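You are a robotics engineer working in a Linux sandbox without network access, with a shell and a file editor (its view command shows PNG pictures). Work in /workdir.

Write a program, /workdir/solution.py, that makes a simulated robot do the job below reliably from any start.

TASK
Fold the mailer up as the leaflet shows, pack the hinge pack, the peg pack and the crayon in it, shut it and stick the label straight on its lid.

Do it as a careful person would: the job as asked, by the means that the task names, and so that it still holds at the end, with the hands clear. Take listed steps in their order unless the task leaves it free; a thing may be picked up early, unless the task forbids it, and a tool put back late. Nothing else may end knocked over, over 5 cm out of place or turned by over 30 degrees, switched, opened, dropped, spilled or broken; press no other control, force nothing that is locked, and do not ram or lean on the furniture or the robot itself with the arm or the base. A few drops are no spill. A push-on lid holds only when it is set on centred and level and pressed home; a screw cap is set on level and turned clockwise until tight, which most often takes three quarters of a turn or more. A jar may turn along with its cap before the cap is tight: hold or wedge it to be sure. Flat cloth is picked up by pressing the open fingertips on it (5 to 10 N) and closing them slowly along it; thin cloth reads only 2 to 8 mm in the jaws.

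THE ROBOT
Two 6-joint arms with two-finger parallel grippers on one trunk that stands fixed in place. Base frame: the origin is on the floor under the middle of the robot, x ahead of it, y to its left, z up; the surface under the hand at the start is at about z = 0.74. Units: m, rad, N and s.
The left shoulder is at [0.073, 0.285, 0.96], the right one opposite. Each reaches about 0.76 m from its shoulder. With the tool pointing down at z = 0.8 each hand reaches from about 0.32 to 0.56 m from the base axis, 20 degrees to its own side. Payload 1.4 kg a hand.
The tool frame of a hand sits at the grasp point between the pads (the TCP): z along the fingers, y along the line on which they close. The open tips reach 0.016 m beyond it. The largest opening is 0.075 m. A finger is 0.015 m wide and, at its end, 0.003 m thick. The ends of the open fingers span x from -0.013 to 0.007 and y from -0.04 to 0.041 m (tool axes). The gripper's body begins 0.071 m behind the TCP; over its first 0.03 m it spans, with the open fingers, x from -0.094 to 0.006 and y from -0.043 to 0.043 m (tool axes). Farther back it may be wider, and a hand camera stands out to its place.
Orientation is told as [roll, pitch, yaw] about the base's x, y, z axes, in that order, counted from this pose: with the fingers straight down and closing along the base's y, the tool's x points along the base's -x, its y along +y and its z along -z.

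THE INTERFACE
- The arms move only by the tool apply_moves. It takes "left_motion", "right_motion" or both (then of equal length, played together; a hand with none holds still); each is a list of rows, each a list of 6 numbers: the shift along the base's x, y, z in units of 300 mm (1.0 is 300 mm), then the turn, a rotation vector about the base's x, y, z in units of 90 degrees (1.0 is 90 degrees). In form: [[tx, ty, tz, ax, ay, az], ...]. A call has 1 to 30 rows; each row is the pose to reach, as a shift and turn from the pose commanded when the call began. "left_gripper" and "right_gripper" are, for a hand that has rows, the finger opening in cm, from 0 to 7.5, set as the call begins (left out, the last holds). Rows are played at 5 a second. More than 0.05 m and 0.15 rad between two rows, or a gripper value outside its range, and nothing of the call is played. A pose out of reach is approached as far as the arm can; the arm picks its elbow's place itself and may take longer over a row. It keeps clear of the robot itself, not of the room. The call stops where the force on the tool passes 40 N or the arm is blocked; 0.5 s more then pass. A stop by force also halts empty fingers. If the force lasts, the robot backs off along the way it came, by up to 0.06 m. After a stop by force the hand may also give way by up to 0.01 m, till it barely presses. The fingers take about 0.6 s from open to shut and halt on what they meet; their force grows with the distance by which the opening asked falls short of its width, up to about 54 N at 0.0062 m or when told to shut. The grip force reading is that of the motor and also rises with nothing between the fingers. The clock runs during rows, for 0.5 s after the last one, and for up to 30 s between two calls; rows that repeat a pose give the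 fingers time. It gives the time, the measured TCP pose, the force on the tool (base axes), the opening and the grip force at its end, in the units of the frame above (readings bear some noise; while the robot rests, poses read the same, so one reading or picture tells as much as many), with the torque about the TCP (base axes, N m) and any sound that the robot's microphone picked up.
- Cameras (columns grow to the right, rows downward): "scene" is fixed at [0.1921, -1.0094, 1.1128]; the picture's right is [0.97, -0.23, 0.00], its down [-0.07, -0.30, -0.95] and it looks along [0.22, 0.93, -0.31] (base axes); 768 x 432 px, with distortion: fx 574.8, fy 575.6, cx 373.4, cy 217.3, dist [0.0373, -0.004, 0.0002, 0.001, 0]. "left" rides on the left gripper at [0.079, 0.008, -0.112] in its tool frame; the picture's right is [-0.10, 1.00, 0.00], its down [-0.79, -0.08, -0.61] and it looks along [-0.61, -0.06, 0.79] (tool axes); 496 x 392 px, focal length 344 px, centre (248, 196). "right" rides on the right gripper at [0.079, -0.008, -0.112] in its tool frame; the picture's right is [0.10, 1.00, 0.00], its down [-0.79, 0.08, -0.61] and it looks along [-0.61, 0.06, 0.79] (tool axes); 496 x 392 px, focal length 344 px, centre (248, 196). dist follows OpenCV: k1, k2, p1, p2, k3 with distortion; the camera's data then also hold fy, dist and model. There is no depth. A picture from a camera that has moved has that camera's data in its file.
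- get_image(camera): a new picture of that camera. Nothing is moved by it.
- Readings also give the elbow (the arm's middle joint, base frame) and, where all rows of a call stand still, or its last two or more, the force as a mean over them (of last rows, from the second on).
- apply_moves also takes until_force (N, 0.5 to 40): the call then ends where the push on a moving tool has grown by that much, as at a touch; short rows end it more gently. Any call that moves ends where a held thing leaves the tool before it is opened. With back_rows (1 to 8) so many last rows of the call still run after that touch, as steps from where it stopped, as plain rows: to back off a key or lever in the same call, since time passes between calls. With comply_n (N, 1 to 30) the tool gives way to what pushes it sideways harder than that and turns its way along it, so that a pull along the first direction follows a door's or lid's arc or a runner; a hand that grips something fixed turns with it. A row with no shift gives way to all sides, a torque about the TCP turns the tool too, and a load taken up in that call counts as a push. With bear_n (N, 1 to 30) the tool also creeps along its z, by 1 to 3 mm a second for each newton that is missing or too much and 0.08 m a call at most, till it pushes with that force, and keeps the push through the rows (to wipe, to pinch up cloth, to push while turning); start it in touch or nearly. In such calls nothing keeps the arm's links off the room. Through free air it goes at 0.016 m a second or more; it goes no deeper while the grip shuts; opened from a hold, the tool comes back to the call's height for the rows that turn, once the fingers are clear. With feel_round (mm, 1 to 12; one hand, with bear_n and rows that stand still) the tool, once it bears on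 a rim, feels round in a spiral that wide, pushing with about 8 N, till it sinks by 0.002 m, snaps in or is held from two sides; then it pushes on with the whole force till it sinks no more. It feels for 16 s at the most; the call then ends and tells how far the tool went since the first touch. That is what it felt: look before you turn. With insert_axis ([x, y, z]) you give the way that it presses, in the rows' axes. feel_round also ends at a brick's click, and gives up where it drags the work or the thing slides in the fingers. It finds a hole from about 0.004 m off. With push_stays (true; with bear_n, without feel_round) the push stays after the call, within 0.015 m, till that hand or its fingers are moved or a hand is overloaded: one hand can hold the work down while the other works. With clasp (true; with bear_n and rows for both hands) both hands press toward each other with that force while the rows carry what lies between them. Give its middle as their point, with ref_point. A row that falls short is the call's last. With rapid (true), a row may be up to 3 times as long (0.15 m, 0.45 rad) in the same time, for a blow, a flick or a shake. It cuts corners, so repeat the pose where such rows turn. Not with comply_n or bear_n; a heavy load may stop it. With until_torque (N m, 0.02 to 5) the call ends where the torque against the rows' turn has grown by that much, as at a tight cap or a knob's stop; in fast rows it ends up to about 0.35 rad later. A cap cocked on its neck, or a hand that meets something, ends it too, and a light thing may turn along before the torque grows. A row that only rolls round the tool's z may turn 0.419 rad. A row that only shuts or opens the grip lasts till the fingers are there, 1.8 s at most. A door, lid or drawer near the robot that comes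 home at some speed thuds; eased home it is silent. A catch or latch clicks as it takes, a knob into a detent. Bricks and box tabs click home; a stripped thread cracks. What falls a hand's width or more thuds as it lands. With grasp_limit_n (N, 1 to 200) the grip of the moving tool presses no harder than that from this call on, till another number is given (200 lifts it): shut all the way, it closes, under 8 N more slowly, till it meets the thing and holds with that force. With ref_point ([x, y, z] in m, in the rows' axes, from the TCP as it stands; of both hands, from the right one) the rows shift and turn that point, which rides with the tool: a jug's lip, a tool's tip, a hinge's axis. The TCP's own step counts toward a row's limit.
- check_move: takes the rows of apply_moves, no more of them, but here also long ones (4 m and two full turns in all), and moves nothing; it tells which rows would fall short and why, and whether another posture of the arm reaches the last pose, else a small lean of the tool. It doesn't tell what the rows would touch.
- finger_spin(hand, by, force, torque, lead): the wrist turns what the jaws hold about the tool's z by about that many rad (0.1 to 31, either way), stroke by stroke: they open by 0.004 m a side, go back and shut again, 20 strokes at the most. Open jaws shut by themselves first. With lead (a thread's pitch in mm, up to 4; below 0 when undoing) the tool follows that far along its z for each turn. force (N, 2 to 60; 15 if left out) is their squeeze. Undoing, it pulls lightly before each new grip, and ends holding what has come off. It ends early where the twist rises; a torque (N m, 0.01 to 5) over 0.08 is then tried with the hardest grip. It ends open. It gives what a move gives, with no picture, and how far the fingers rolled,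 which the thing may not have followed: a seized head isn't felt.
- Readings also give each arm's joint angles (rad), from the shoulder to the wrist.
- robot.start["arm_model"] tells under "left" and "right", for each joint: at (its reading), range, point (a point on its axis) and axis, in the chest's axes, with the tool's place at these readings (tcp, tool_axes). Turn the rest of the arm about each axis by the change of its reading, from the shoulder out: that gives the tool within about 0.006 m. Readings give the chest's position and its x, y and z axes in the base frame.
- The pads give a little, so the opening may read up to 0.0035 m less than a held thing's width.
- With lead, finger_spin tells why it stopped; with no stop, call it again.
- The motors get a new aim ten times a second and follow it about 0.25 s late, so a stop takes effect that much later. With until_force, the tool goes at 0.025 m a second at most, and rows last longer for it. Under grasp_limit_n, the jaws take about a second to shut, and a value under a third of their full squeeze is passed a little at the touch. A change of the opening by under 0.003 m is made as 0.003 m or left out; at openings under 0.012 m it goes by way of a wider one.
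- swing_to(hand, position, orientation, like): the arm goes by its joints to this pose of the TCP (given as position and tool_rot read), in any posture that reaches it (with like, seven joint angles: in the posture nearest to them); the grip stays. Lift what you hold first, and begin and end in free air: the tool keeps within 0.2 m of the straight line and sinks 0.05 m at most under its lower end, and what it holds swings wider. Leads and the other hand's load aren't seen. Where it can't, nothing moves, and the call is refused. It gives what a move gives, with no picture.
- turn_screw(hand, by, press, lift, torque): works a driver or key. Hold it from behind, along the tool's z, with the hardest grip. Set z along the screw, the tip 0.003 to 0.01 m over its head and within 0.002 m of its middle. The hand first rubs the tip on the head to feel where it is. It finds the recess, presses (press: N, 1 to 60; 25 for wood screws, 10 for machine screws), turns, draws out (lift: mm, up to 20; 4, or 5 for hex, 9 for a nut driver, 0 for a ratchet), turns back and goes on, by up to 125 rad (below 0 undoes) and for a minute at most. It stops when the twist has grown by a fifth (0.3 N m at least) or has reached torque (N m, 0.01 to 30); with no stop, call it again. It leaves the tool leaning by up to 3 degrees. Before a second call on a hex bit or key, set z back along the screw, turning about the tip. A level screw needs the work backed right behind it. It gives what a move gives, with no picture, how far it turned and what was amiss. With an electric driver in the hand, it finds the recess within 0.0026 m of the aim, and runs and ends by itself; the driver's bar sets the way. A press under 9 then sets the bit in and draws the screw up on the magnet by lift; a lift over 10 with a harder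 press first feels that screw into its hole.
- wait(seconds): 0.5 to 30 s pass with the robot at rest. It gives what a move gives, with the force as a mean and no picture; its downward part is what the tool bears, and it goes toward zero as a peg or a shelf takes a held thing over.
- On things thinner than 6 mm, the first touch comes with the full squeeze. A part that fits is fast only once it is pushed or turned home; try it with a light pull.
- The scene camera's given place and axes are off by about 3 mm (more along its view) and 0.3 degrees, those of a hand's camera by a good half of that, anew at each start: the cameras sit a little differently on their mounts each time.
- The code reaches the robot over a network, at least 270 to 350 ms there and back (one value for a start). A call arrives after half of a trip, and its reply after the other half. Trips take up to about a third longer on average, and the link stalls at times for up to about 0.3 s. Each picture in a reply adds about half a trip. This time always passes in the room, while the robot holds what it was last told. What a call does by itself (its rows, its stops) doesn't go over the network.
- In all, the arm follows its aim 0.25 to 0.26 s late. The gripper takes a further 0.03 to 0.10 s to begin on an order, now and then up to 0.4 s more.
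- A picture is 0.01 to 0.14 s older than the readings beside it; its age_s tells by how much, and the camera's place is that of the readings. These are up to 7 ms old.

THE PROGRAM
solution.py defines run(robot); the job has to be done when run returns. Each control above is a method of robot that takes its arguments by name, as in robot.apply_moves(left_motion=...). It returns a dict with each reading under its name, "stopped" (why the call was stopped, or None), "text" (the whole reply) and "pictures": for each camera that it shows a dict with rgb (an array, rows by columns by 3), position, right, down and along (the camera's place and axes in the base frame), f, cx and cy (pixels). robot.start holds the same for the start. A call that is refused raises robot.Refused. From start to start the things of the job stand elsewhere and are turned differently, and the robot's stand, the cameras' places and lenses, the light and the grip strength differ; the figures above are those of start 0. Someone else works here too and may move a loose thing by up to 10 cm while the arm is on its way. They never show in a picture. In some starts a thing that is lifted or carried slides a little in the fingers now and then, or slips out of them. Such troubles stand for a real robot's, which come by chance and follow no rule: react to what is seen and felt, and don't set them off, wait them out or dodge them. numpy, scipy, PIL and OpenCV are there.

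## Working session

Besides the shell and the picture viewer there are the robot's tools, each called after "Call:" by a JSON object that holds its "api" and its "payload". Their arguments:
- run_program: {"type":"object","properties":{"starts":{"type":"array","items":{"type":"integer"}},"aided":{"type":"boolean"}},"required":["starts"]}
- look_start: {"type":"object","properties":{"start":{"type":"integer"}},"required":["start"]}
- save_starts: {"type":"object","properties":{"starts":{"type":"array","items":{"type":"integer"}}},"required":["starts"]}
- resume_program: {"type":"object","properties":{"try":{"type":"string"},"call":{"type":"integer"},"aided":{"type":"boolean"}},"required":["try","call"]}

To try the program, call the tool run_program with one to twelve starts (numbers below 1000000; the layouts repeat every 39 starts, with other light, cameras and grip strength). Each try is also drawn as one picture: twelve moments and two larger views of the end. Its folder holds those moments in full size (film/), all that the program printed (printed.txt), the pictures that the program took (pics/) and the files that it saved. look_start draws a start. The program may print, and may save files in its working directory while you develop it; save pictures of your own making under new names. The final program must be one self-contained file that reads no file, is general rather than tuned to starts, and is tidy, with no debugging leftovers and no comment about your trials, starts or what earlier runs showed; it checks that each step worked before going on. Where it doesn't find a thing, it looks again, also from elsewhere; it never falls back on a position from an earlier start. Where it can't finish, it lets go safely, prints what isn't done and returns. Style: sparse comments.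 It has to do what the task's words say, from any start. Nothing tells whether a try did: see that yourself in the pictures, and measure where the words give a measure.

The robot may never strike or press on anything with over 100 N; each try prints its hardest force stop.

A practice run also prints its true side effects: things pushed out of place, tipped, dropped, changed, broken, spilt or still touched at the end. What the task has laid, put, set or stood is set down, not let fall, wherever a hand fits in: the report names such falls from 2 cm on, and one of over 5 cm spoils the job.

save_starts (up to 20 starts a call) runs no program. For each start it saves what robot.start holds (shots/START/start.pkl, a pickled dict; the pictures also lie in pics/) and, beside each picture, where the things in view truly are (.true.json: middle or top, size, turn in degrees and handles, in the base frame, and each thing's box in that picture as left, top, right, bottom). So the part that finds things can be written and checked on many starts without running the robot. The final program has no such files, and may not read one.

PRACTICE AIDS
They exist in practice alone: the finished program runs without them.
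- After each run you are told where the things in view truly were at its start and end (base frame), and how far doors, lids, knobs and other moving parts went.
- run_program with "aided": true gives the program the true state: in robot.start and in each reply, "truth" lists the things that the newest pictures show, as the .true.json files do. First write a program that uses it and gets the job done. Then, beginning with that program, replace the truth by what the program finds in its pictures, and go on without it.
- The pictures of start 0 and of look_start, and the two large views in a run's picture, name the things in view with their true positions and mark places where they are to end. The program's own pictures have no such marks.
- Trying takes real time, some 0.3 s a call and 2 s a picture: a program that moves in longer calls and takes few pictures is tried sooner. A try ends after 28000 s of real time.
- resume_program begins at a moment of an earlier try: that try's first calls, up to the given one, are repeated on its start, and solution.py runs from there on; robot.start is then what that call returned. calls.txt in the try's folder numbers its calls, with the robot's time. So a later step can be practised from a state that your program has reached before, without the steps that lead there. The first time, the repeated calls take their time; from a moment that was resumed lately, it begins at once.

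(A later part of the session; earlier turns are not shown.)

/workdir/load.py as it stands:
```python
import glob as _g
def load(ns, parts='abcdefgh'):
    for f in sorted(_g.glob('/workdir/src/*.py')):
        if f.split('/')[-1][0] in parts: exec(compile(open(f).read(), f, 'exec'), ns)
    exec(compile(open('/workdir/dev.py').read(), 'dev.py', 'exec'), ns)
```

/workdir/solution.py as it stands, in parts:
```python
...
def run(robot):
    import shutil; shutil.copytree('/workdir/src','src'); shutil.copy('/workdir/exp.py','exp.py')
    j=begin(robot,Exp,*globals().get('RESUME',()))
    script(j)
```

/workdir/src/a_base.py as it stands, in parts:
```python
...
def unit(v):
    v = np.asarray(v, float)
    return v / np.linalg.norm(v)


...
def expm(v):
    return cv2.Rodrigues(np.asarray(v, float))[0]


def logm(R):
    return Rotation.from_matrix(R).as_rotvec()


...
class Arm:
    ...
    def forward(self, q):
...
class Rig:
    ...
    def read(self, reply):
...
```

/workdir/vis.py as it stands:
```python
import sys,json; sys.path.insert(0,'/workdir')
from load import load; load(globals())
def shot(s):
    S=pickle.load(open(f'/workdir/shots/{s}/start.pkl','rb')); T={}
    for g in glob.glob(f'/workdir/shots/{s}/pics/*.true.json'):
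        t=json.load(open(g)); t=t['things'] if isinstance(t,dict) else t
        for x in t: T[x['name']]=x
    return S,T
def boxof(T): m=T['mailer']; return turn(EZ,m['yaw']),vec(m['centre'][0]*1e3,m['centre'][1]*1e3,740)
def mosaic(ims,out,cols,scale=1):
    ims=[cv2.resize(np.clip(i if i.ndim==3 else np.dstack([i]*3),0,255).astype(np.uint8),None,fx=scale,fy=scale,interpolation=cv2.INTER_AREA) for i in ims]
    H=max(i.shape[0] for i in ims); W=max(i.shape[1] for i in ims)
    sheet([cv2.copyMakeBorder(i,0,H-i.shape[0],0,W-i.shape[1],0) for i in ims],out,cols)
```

```bash
cd /workdir; cat > /tmp/c3.py <<'E'
exec(open('/workdir/vis.py').read())
np.set_printoptions(precision=2)
def skew(v): return np.cross(np.eye(3),v)
def grav(A,q):
    p,R,J=A.forward(q); ax=J[3:].T
    Rr,t,pts=np.eye(3),np.zeros(3),[]
    for point,axis,angle in zip(A.points,A.axes,q-A.zero):
        pts.append(Rr@point+t); Q=expm(axis*angle); t=t+Rr@(point-Q@point); Rr=Rr@Q
    ms=[(1,1.2,(pts[1]+pts[2])/2),(2,1.0,(pts[2]+pts[3])/2),(3,.5,pts[4]),(5,1.0,p+R@vec(-44,0,-120))]
    return np.array([sum(m*9.81*np.cross(c-pts[i],-EZ)@ax[i] for k,m,c in ms if k>=i) for i in range(6)])/1e3
def rows(run,h):
    S,T=shot(int(run.split('start')[1])%39); A=Arm(S['arm_model'][h],vec(0,0,960)); out=[]
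    for d in pickle.load(open(f'/workdir/v/cal_{run}.pkl','rb')):
        if d['h']!=h or d['fit']<.33 or abs(d['F'][2])>10: continue
        p,R,J=A.forward(d['q']); y=np.r_[d['p1']-d['p0'],logm(d['A1']@d['A0'].T)]
        X=np.eye(6); X[:3,3:]=-skew(d['p0']-p); Jc=X@J
        C=np.linalg.inv(d['I']+1e-9*np.eye(6))+np.diag([.3**2]*3+[np.radians(.05)**2]*3)
        Tt=np.eye(6); Tt[:3,3:]=-skew(d['p']+d['R']@TIP-d['p0'])
        Bx=np.eye(6); Bx[:3,3:]=-skew(d['p0']-d['box'][1])
        M=np.kron(np.eye(2),d['R'])
        out.append(dict(y=y,Jc=Jc,W=np.linalg.cholesky(np.linalg.inv(C)).T,Tt=Tt,box=Bx,M=M,q=d['q'],g=grav(A,d['q']),n=d['n'],R=d['R'],A=A))
    return out
D=np.radians(1)
def links(r):
    A=r['A']; Rr=np.eye(3); cols=[]
    for i,(axis,angle) in enumerate(zip(A.axes,r['q']-A.zero)):
        Rr=Rr@expm(axis*angle)
        if i in(1,2): cols.append(np.r_[Rr@unit(A.points[i+1]-A.points[i]),0,0,0])
    return np.array(cols).T
TERMS={'off':lambda r:r['Jc']*3*D,'mount':lambda r:r['M']*np.r_[[2]*3,[.2*D]*3],'box':lambda r:r['box']*vec(.5,.5,.2,.01*D,.01*D,.4*D),
 'base':lambda r:r['box']*vec(3,3,3,.5*D,.5*D,.5*D),'sag':lambda r:r['Jc']*r['g']*.5*D,'scale':lambda r:r['Jc']*(r['q']-vec(0,.5,1.5,1,1.57,0))*D,
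 'h1':lambda r:np.c_[r['Jc']*np.sin(r['q']),r['Jc']*np.cos(r['q'])]*D,'h2':lambda r:np.c_[r['Jc']*np.sin(2*r['q']),r['Jc']*np.cos(2*r['q'])]*.5*D,'len':lambda r:links(r)*5,
 'sgn':lambda r:r['Jc']*np.tanh(r['g']/.1)*.3*D}
def fit(Rs,terms):
    X=[np.hstack([TERMS[t](r) for t in terms]) for r in Rs]; n=X[0].shape[1]
    H=[(r['W']@x).T@(r['W']@x) for r,x in zip(Rs,X)]; g=[(r['W']@x).T@(r['W']@r['y']) for r,x in zip(Rs,X)]
    th=np.linalg.solve(sum(H)+np.eye(n),sum(g)); res=[]; chi=[]
    for i,r in enumerate(Rs):
        t=np.linalg.solve(sum(H)-H[i]+np.eye(n),sum(g)-g[i]); e=r['y']-X[i]@t; res.append(r['Tt']@e); chi.append(np.sum((r['W']@e)**2))
    res=np.array(res); return th,np.sqrt((res[:,:3]**2).mean(0)),np.degrees(np.sqrt((res[:,3:]**2).mean())),np.mean(chi)/6
if __name__=='__main__':
  for run in('049_start25','049_start7'):
    for h in HANDS:
        Rs=rows(run,h); print(run,h,len(Rs))
        for extra in((),('base',),('sag',),('scale',),('h1',),('h2',),('len',),('sgn',),('sag','base'),('sag','scale'),('sag','h1','base','len')):
            th,e,w,chi=fit(Rs,('off','mount','box')+extra); print('  ',extra,e,round(w,2),'chi',round(chi,1),'off',th[:6]*3,'mnt',th[6:9]*2,'x',th[18:24])
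E
python /tmp/c3.py
```

```text
049_start25 left 27
   () [0.71 0.87 0.98] 0.2 chi 7.4 off [ 1.03 -0.7   1.2  -3.05  1.55  0.74] mnt [ 0.06 -1.03 -0.33] x []
   ('base',) [0.72 0.72 0.59] 0.17 chi 5.0 off [ 0.61  0.1   1.22 -3.37  1.22  0.88] mnt [-0.19 -0.87  0.79] x [-1.3   0.6   2.26  0.26 -1.42  0.59]
   ('sag',) [0.69 0.77 0.56] 0.17 chi 5.4 off [ 1.02 -1.99  1.27 -3.19  1.62  0.82] mnt [ 0.09 -0.96 -0.35] x [ 0.    0.2   0.1   0.74 -0.98  0.04]
   ('scale',) [0.68 0.79 0.54] 0.17 chi 5.3 off [ 1.03 -1.2   1.94 -3.34  1.63  0.8 ] mnt [ 0.2  -0.96 -1.25] x [-0.03  0.2  -0.54 -0.46  0.23  0.  ]
   ('h1',) [0.68 0.78 0.68] 0.16 chi 5.1 off [ 2.    0.29  2.1  -3.44  0.9   0.75] mnt [ 0.23 -0.89 -1.43] x [-0.52 -0.76 -0.17 -0.2   0.74 -0.  ]
   ('h2',) [0.71 0.78 0.82] 0.17 chi 5.8 off [ 1.28 -0.7   1.86 -3.31  1.39  0.79] mnt [ 0.23 -0.91 -1.34] x [-0.49 -0.76  0.72  0.16 -0.06 -0.02]
   ('len',) [0.64 0.82 0.66] 0.2 chi 6.2 off [ 0.99 -0.42  1.06 -3.19  1.57  0.77] mnt [ 0.31 -0.92 -1.66] x [-0.05 -0.76]
   ('sgn',) [0.7  0.84 0.96] 0.19 chi 7.0 off [ 1.05 -0.61  1.09 -3.88  1.59  0.71] mnt [ 0.02 -1.01 -0.48] x [ 0.   -0.02  0.04  2.87 -0.32  0.21]
   ('sag', 'base') [0.66 0.67 0.52] 0.14 chi 3.8 off [ 0.56 -0.87  1.46 -3.22  1.18  0.92] mnt [-0.08 -0.84  0.3 ] x [ 0.    0.17 -0.    0.93  1.78  0.03]
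   ('sag', 'scale') [0.73 0.79 0.57] 0.16 chi 5.1 off [ 1.03  0.56  1.27 -3.61  1.63  0.82] mnt [ 0.27 -0.95 -1.53] x [ 0.   -0.4   0.33  0.77  1.59  0.04]
   ('sag', 'h1', 'base', 'len') [0.63 0.72 0.56] 0.13 chi 3.8 off [ 1.32  0.65  1.91 -3.51  0.46  0.85] mnt [-0.07 -0.83  0.22] x [ 0.    0.01 -0.01  0.92  0.31  0.03]
049_start25 right 27
   () [1.02 1.15 1.24] 0.29 chi 9.3 off [ 1.54 -0.49  0.66 -2.95  1.81 -1.1 ] mnt [ 0.48 -0.58 -1.51] x []
   ('base',) [1.02 0.96 0.77] 0.3 chi 7.2 off [ 1.08  0.38  0.19 -2.91  1.45 -0.97] mnt [ 0.41 -0.89 -0.9 ] x [-1.73 -0.59  1.5  -0.34 -1.29 -0.74]
   ('sag',) [0.99 1.18 1.01] 0.28 chi 8.4 off [ 1.51 -1.6   0.66 -3.06  1.79 -1.12] mnt [ 0.47 -0.48 -1.34] x [ 0.    0.16  0.15  0.54  0.27 -0.02]
   ('scale',) [1.02 1.09 1.02] 0.28 chi 8.0 off [ 1.65 -0.83  1.4  -3.37  1.8  -1.13] mnt [ 0.65 -0.55 -3.13] x [-0.26 -0.05 -0.59 -0.4  -0.    0.04]
   ('h1',) [1.1  1.23 1.3 ] 0.29 chi 9.7 off [-0.31  0.4   0.87 -3.55  1.99 -1.08] mnt [ 0.51 -0.66 -3.74] x [ 0.77 -0.68  0.56 -0.12 -0.2   0.08]
   ('h2',) [1.27 1.3  1.6 ] 0.3 chi 12.0 off [ 0.98 -0.45  1.08 -3.38  1.83 -1.13] mnt [ 0.48 -0.72 -3.42] x [ 0.99 -0.59  0.59  0.24 -0.06  0.24]
   ('len',) [0.99 1.09 1.11] 0.29 chi 8.0 off [ 1.48 -0.19  0.47 -3.09  1.81 -1.12] mnt [ 0.59 -0.64 -3.79] x [-0.35 -0.73]
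   ('sgn',) [1.03 1.22 1.25] 0.29 chi 9.3 off [ 1.53 -0.51  0.7  -3.1   1.81 -1.14] mnt [ 0.46 -0.51 -1.43] x [ 0.   -0.02  0.02  0.49 -0.04 -0.12]
   ('sag', 'base') [0.94 0.97 0.62] 0.26 chi 5.9 off [ 1.02 -0.47  0.2  -2.93  1.43 -0.98] mnt [ 0.39 -0.82 -0.49] x [ 0.    0.17  0.13  0.85  2.13 -0.02]
   ('sag', 'scale') [1.04 1.19 1.05] 0.28 chi 8.4 off [ 1.63 -0.07  1.13 -3.51  1.8  -1.14] mnt [ 0.64 -0.5  -3.12] x [ 0.   -0.18  0.15  0.44  1.55 -0.02]
   ('sag', 'h1', 'base', 'len') [0.94 1.04 0.67] 0.27 chi 6.1 off [-0.2  -1.18 -0.   -1.92  1.75 -0.98] mnt [ 0.5  -0.8  -2.46] x [ 0.    0.43 -0.01  0.79  0.43 -0.01]
049_start7 left 27
   () [0.77 1.27 0.7 ] 0.16 chi 6.9 off [-1.07 -0.18  0.71  1.96 -0.9  -5.66] mnt [-5.26 -2.42  2.71] x []
   ('base',) [0.77 1.1  0.84] 0.15 chi 5.8 off [-1.16 -0.31  0.91  1.97 -1.24 -5.48] mnt [-4.86 -2.08  2.05] x [ 1.78 -1.48 -0.39  0.69 -0.61 -0.52]
   ('sag',) [0.81 1.14 0.63] 0.15 chi 6.1 off [-1.07 -0.99  0.59  1.8  -0.91 -5.57] mnt [-5.49 -2.13  3.51] x [0.   0.12 0.09 1.12 0.63 0.01]
   ('scale',) [0.75 1.07 0.68] 0.16 chi 6.3 off [-0.83 -0.16  0.65  1.96 -0.9  -5.67] mnt [-5.45 -2.29  2.13] x [-0.37  0.07 -0.19 -0.31 -0.1   0.05]
   ('h1',) [0.65 1.1  0.7 ] 0.16 chi 6.0 off [-1.19 -0.61  1.28  0.97 -2.63 -5.72] mnt [-5.44 -2.18  2.44] x [-0.22  0.24 -0.74  0.53  1.73  0.07]
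   ('h2',) [0.64 1.12 0.71] 0.16 chi 6.0 off [-1.1  -0.29  0.74  1.83 -1.3  -5.64] mnt [-5.47 -2.21  2.49] x [-0.06  0.24  0.26  0.64  0.74  0.12]
   ('len',) [0.8  1.26 0.69] 0.16 chi 7.0 off [-1.07 -0.15  0.71  1.94 -0.88 -5.65] mnt [-5.37 -2.31  3.05] x [ 0.14 -0.14]
   ('sgn',) [0.75 1.28 0.7 ] 0.16 chi 6.7 off [-1.08 -0.22  0.73  0.88 -0.97 -5.66] mnt [-5.26 -2.41  2.84] x [ 0.   -0.01  0.02  3.59  0.35  0.01]
   ('sag', 'base') [0.79 0.96 0.69] 0.13 chi 4.8 off [-1.17 -0.95  0.94  1.96 -1.3  -5.41] mnt [-5.02 -1.94  2.24] x [0.   0.13 0.04 0.97 2.17 0.  ]
   ('sag', 'scale') [0.72 1.07 0.69] 0.16 chi 6.0 off [-0.84 -0.69  0.39  1.79 -0.93 -5.63] mnt [-5.48 -2.17  2.52] x [0.   0.11 0.07 1.21 2.39 0.01]
   ('sag', 'h1', 'base', 'len') [0.69 0.85 0.59] 0.13 chi 4.0 off [-0.94 -1.83  1.4   1.91 -2.61 -5.52] mnt [-4.88 -1.73 -0.9 ] x [ 0.    0.44 -0.34  1.53  0.37 -0.  ]
049_start7 right 27
   () [0.85 1.22 0.76] 0.22 chi 9.8 off [ 0.62 -0.01  0.18  0.6   2.06  0.37] mnt [-0.1  -0.08 -0.89] x []
   ('base',) [0.84 0.98 0.7 ] 0.21 chi 8.1 off [0.48 0.16 0.58 0.33 1.71 0.56] mnt [-0.2  -0.37 -0.36] x [ 1.76  0.68  1.26 -0.56 -0.93  0.38]
   ('sag',) [0.74 1.22 0.71] 0.18 chi 7.2 off [ 0.68 -1.    0.08  0.68  2.12  0.45] mnt [-0.36 -0.14  0.63] x [ 0.    0.16  0.04  1.4  -0.04  0.  ]
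   ('scale',) [0.94 1.06 0.71] 0.19 chi 7.7 off [ 0.82 -0.11  0.06  0.81  2.11  0.42] mnt [-0.33 -0.12 -0.19] x [-0.28  0.14 -0.28 -0.61  0.03  0.06]
   ('h1',) [0.98 1.1  0.76] 0.19 chi 8.2 off [-0.49  0.31  0.02  0.49  1.97  0.42] mnt [-0.37 -0.08 -0.14] x [ 0.37 -0.03 -0.05 -0.1   0.13  0.09]
   ('h2',) [0.99 1.13 0.76] 0.2 chi 8.7 off [ 0.42  0.05 -0.07  0.88  2.07  0.43] mnt [-0.34 -0.08 -0.11] x [ 0.31 -0.06  0.24  0.27 -0.06  0.16]
   ('len',) [0.78 1.22 0.69] 0.22 chi 9.3 off [0.63 0.14 0.17 0.47 2.06 0.39] mnt [-0.14 -0.19 -0.56] x [ 0.24 -0.31]
   ('sgn',) [0.83 1.29 0.77] 0.2 chi 8.8 off [0.63 0.02 0.03 0.36 2.01 0.34] mnt [-0.23 -0.09 -0.32] x [ 0.    0.    0.    1.38 -0.28  0.02]
   ('sag', 'base') [0.72 1.02 0.61] 0.16 chi 5.7 off [ 0.56 -0.59  0.25  0.44  1.84  0.58] mnt [-0.41 -0.38  0.97] x [0.   0.15 0.13 1.36 1.6  0.  ]
   ('sag', 'scale') [0.8  1.15 0.66] 0.18 chi 7.2 off [ 0.81 -2.07  0.02  0.83  2.12  0.43] mnt [-0.37 -0.13  0.38] x [ 0.    0.45 -0.03  0.78 -0.5   0.  ]
   ('sag', 'h1', 'base', 'len') [0.76 0.92 0.73] 0.18 chi 6.1 off [-0.57 -2.24  1.72  0.19  2.23  0.58] mnt [-0.45 -0.34 -1.24] x [ 0.    0.74 -0.84  2.52  0.24  0.  ]
```

```bash
cd /workdir && ls && wc -l src/*.py dev.py && cat src/a_base.py src/b_model.py
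```

```text
__pycache__
crop.py
dev.py
devlib.py
dr
dry.py
exp.py
fitk.py
kin.py
lag.py
lg
load.py
mont.py
pics
rect.py
res.txt
runs
search.py
shots
show.py
solution.py
src
start0
v
vis.py
  185 src/a_base.py
   52 src/b_model.py
  115 src/c_look.py
  264 src/d_fold.py
  104 src/e_shut.py
  163 dev.py
  883 total
"""Folds a roll-end mailer, packs it, shuts it and labels it. Lengths are in mm, angles in degrees."""
import re

import cv2
import numpy as np
from scipy import ndimage
from scipy.spatial.transform import Rotation

HANDS = ('left', 'right')
HAND = {-1: 'left', 1: 'right'}
EX, EY, EZ = np.eye(3)
TOOL_DOWN = np.diag([-1., 1., -1.])
JOINTS = [0, 1, 3, 4, 5, 6]
JOINT_STIFFNESS = np.array([68., 72., 80., 14., 15., 9.]) * 1e3
MAX_BEND = .215
TIP = np.array([2., 0., 16.])


class Trouble(Exception):
    """A step could not be done."""


def vec(*a):
    return np.array(a, float)


def unit(v):
    v = np.asarray(v, float)
    return v / np.linalg.norm(v)


def sin(a):
    return np.sin(np.radians(a))


def cos(a):
    return np.cos(np.radians(a))


def wrap(a, period=360):
    return (a + period / 2) % period - period / 2


def expm(v):
    return cv2.Rodrigues(np.asarray(v, float))[0]


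def logm(R):
    return Rotation.from_matrix(R).as_rotvec()


def turn(axis, degrees):
    return expm(unit(axis) * np.radians(degrees))


def tool_axes(lean, camera):
    """Tool axes for a hand that rises from its tips along `lean`, with its camera toward `camera`."""
    z = -unit(lean)
    x = unit(camera - np.dot(camera, z) * z)
    return np.column_stack([x, np.cross(z, x), z])


class Arm:
    """Kinematics, compliance and latest readings of one arm."""

    def __init__(self, model, chest):
        self.zero = np.array(model['at'])[JOINTS]
        self.limits = np.array(model['range'])[JOINTS]
        self.points = np.array(model['point'])[JOINTS] * 1e3 + chest
        self.axes = np.array([unit(model['axis'][j]) for j in JOINTS])
        self.tcp = np.array(model['tcp']) * 1e3 + chest
        self.tool = Rotation.from_matrix(np.array(model['tool_axes']).T).as_matrix()
        self.q = self.zero.copy()

    def forward(self, q):
        R, t, points, axes = np.eye(3), np.zeros(3), [], []
        for point, axis, angle in zip(self.points, self.axes, q - self.zero):
            points.append(R @ point + t)
            axes.append(R @ axis)
            Q = expm(axis * angle)
            t = t + R @ (point - Q @ point)
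            R = R @ Q
        p = R @ self.tcp + t
        return p, R @ self.tool, np.vstack([np.cross(axes, p - np.array(points)).T, np.array(axes).T])

    def inverse(self, p, R):
        """Joint angles for a pose, and how far (rad) they stay inside their limits; below 0 if out of reach."""
        q = vec(np.arctan2(p[1] - self.points[0, 1], p[0] - self.points[0, 0]), .4, 1.5, 1., 1.57, 0.)
        scale = vec(1, 1, 1, 200, 200, 200)
        for _ in range(40):
            p1, R1, J = self.forward(q)
            error = np.r_[p - p1, logm(R @ R1.T)] * scale
            if error @ error < .01:
                return q, min((q - self.limits[:, 0]).min(), (self.limits[:, 1] - q).min())
            J = J * scale[:, None]
            step = J.T @ np.linalg.solve(J @ J.T + 10 * np.eye(6), error)
            q = q + step * min(1, .4 / abs(step).max())
        return q, -1.

    def slack(self, *poses):
        """Least room (degrees) left to the joints at these poses, with a little reach to spare."""
        spare = [(p + 12 * unit(p - self.points[1]), R) for p, R in poses]
        return np.degrees(min(self.inverse(p, R)[1] for p, R in spare))

    def loaded(self, p, R, force, point):
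        """The command under which the soft arm rests at (p, R) while it pushes with `force` at `point`."""
        q, _ = self.inverse(p, R)
        p0, R0, J = self.forward(q)
        bend = J.T @ np.r_[force, np.cross(point - p, force)] / JOINT_STIFFNESS
        p1, R1, _ = self.forward(q + bend * min(1, MAX_BEND / max(abs(bend).max(), 1e-9)))
        return p + p1 - p0, R1 @ R0.T @ R

    @property
    def tip(self):
        return self.p + self.R @ TIP


class Rig:
    """Absolute moves on top of the robot's relative rows."""

    def __init__(self, robot):
        self.robot = robot
        chest = np.array(robot.start['chest position']) * 1e3
        self.arm = {h: Arm(robot.start['arm_model'][h], chest) for h in HANDS}
        self.read(robot.start)
        for arm in self.arm.values():
            arm.aim = (arm.p, arm.R)

    def read(self, reply):
        self.reply = reply
        for h, arm in self.arm.items():
            arm.p = np.array(reply[h + '_position']) * 1e3
            arm.R = Rotation.from_euler('xyz', reply[h + '_tool_rot']).as_matrix() @ TOOL_DOWN
            arm.q = np.array(reply[h + '_joint angles'])[JOINTS]
            arm.force = np.array(reply[h + '_force'])
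            arm.torque = np.array(reply[h + '_wrist_torque']) * 1e3
            arm.width = reply[h + '_gripper_width'] * 1e3

    def move(self, paths, step=40., spin=8., rest=0, grip=None, retries=2, **options):
        """Plays one list of poses per hand, in step with each other. Returns False if the move fell short."""
        paths = {h: p if isinstance(p, list) else [p] for h, p in paths.items()}
        for h, opening in (grip or {}).items():
            paths.setdefault(h, [self.arm[h].aim])
            options[h + '_gripper'] = float(opening) / 10
        rows = {h: [self.arm[h].aim] for h in paths}
        for i in range(max(map(len, paths.values()))):
            legs = {}
            for h, path in paths.items():
                (p0, R0), (p1, R1) = rows[h][-1], path[min(i, len(path) - 1)]
                legs[h] = (p0, R0, p1 - p0, logm(R1 @ R0.T))
            n = int(max(max(np.linalg.norm(d) / step, np.degrees(np.linalg.norm(w)) / spin)
                        for _, _, d, w in legs.values()) - 1e-3) + 1
            for h, (p0, R0, d, w) in legs.items():
                rows[h] += [(p0 + d * k / n, expm(w * k / n) @ R0) for k in range(1, n + 1)]
        rows = {h: r[1:] + r[-1:] * rest for h, r in rows.items()}
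        self.heard = ''
        for first in range(0, len(next(iter(rows.values()))), 30):
            call = dict(options)
            for h in rows:
                p0, R0 = self.arm[h].aim
                part = rows[h][first:first + 30]
                call[h + '_motion'] = [np.r_[(p - p0) / 300, logm(R @ R0.T) / (np.pi / 2)].tolist() for p, R in part]
                self.arm[h].aim = part[-1]
            self.read(self.robot.apply_moves(**call))
            self.heard += self.reply.get('heard', '')
            if self.reply['stopped']:
                row = re.search(r'row (\d+)', self.reply['stopped'])
                done = first + (int(row[1]) - 1 if row else 0)
                rest_of = {h: rows[h][done:] if h in rows else [arm.aim] for h, arm in self.arm.items()}
                for arm in self.arm.values():
                    arm.aim = (arm.p, arm.R)
                if not retries:
                    return False
                heard = self.heard
                arrived = self.move(rest_of, step, spin, retries=retries - 1, **options)
                self.heard += heard
                return arrived
            if any('out of reach' in key for key in self.reply):
                for h in rows:
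                    self.arm[h].aim = (self.arm[h].p, self.arm[h].R)
                return False
        return True

    def wait(self, seconds):
        self.read(self.robot.wait(seconds=seconds))


# The blank lies in the box frame: origin on the table under the middle of the base, x to the right, y toward the lid.
CARD = 3.
BASE_X, BASE_Y = 98.3, 54.1
WALL = 57.4
EAR_X, EAR = 94.9, 49.1
TOP_X, INNER_X, EDGE_X = 156.4, 163.1, 219.5
LID_X, LID_Y, TUCK_Y, END_Y = 87., 112.1, 216.8, 268.


def make_panels():
    """name -> (parent, point on the crease, axis about which it folds up, outline)"""
    def box(x0, x1, y0, y1):
        return [(x0, y0), (x1, y0), (x1, y1), (x0, y1)]

    def both(half):
        return half + [(-x, y) for x, y in half[::-1]]

    panels = {
        'base': (None, (0, 0), EX, box(-BASE_X, BASE_X, -BASE_Y, BASE_Y)),
        'front': ('base', (0, -BASE_Y), -EX, box(-EAR_X, EAR_X, -BASE_Y - WALL, -BASE_Y)),
        'back': ('base', (0, BASE_Y), EX, box(-EAR_X, EAR_X, BASE_Y, LID_Y)),
        'lid': ('back', (0, LID_Y), EX, box(-LID_X, LID_X, LID_Y, TUCK_Y)),
        'tuck': ('lid', (0, TUCK_Y), EX, both([(82, TUCK_Y), (82, 248), (76, 262), (62, END_Y)])),
    }
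    for s in (-1, 1):
        def side(parent, x, outline):
            return parent, (s * x, 0), -s * EY, [(s * u, v) for u, v in outline]
        ear = [(EAR_X, 57), (141, 57.5), (144, 60), (144, 94), (120, 108), (EAR_X, 110)]
        panels['outer', s] = side('base', BASE_X, box(BASE_X, TOP_X, -55.5, 55.5))
        panels['top', s] = side(('outer', s), TOP_X, box(TOP_X, INNER_X, -52, 52))
        panels['inner', s] = side(('top', s), INNER_X, [(INNER_X, -52), (EDGE_X, -49), (EDGE_X, 49), (INNER_X, 52)])
        panels['front ear', s] = side('front', EAR_X, [(x, -y) for x, y in ear])
        panels['back ear', s] = side('back', EAR_X, ear)
        panels['wing', s] = side('lid', LID_X, [(LID_X, 114), (110, 122), (125, 140), (135.5, 160), (135.5, 192),
                                                (LID_X, 208)])
    return panels


PANELS = make_panels()


def fold(angles):
    """name -> (R, t): what carries each panel from the flat blank to its folded place."""
    placed = {None: (np.eye(3), np.zeros(3))}
    for name, (parent, (x, y), axis, _) in PANELS.items():
        R, t = placed[parent]
        Q, pivot = turn(axis, angles.get(name, 0.)), vec(x, y, CARD / 2)
        placed[name] = (R @ Q, t + R @ (pivot - Q @ pivot))
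    del placed[None]
    return placed
```

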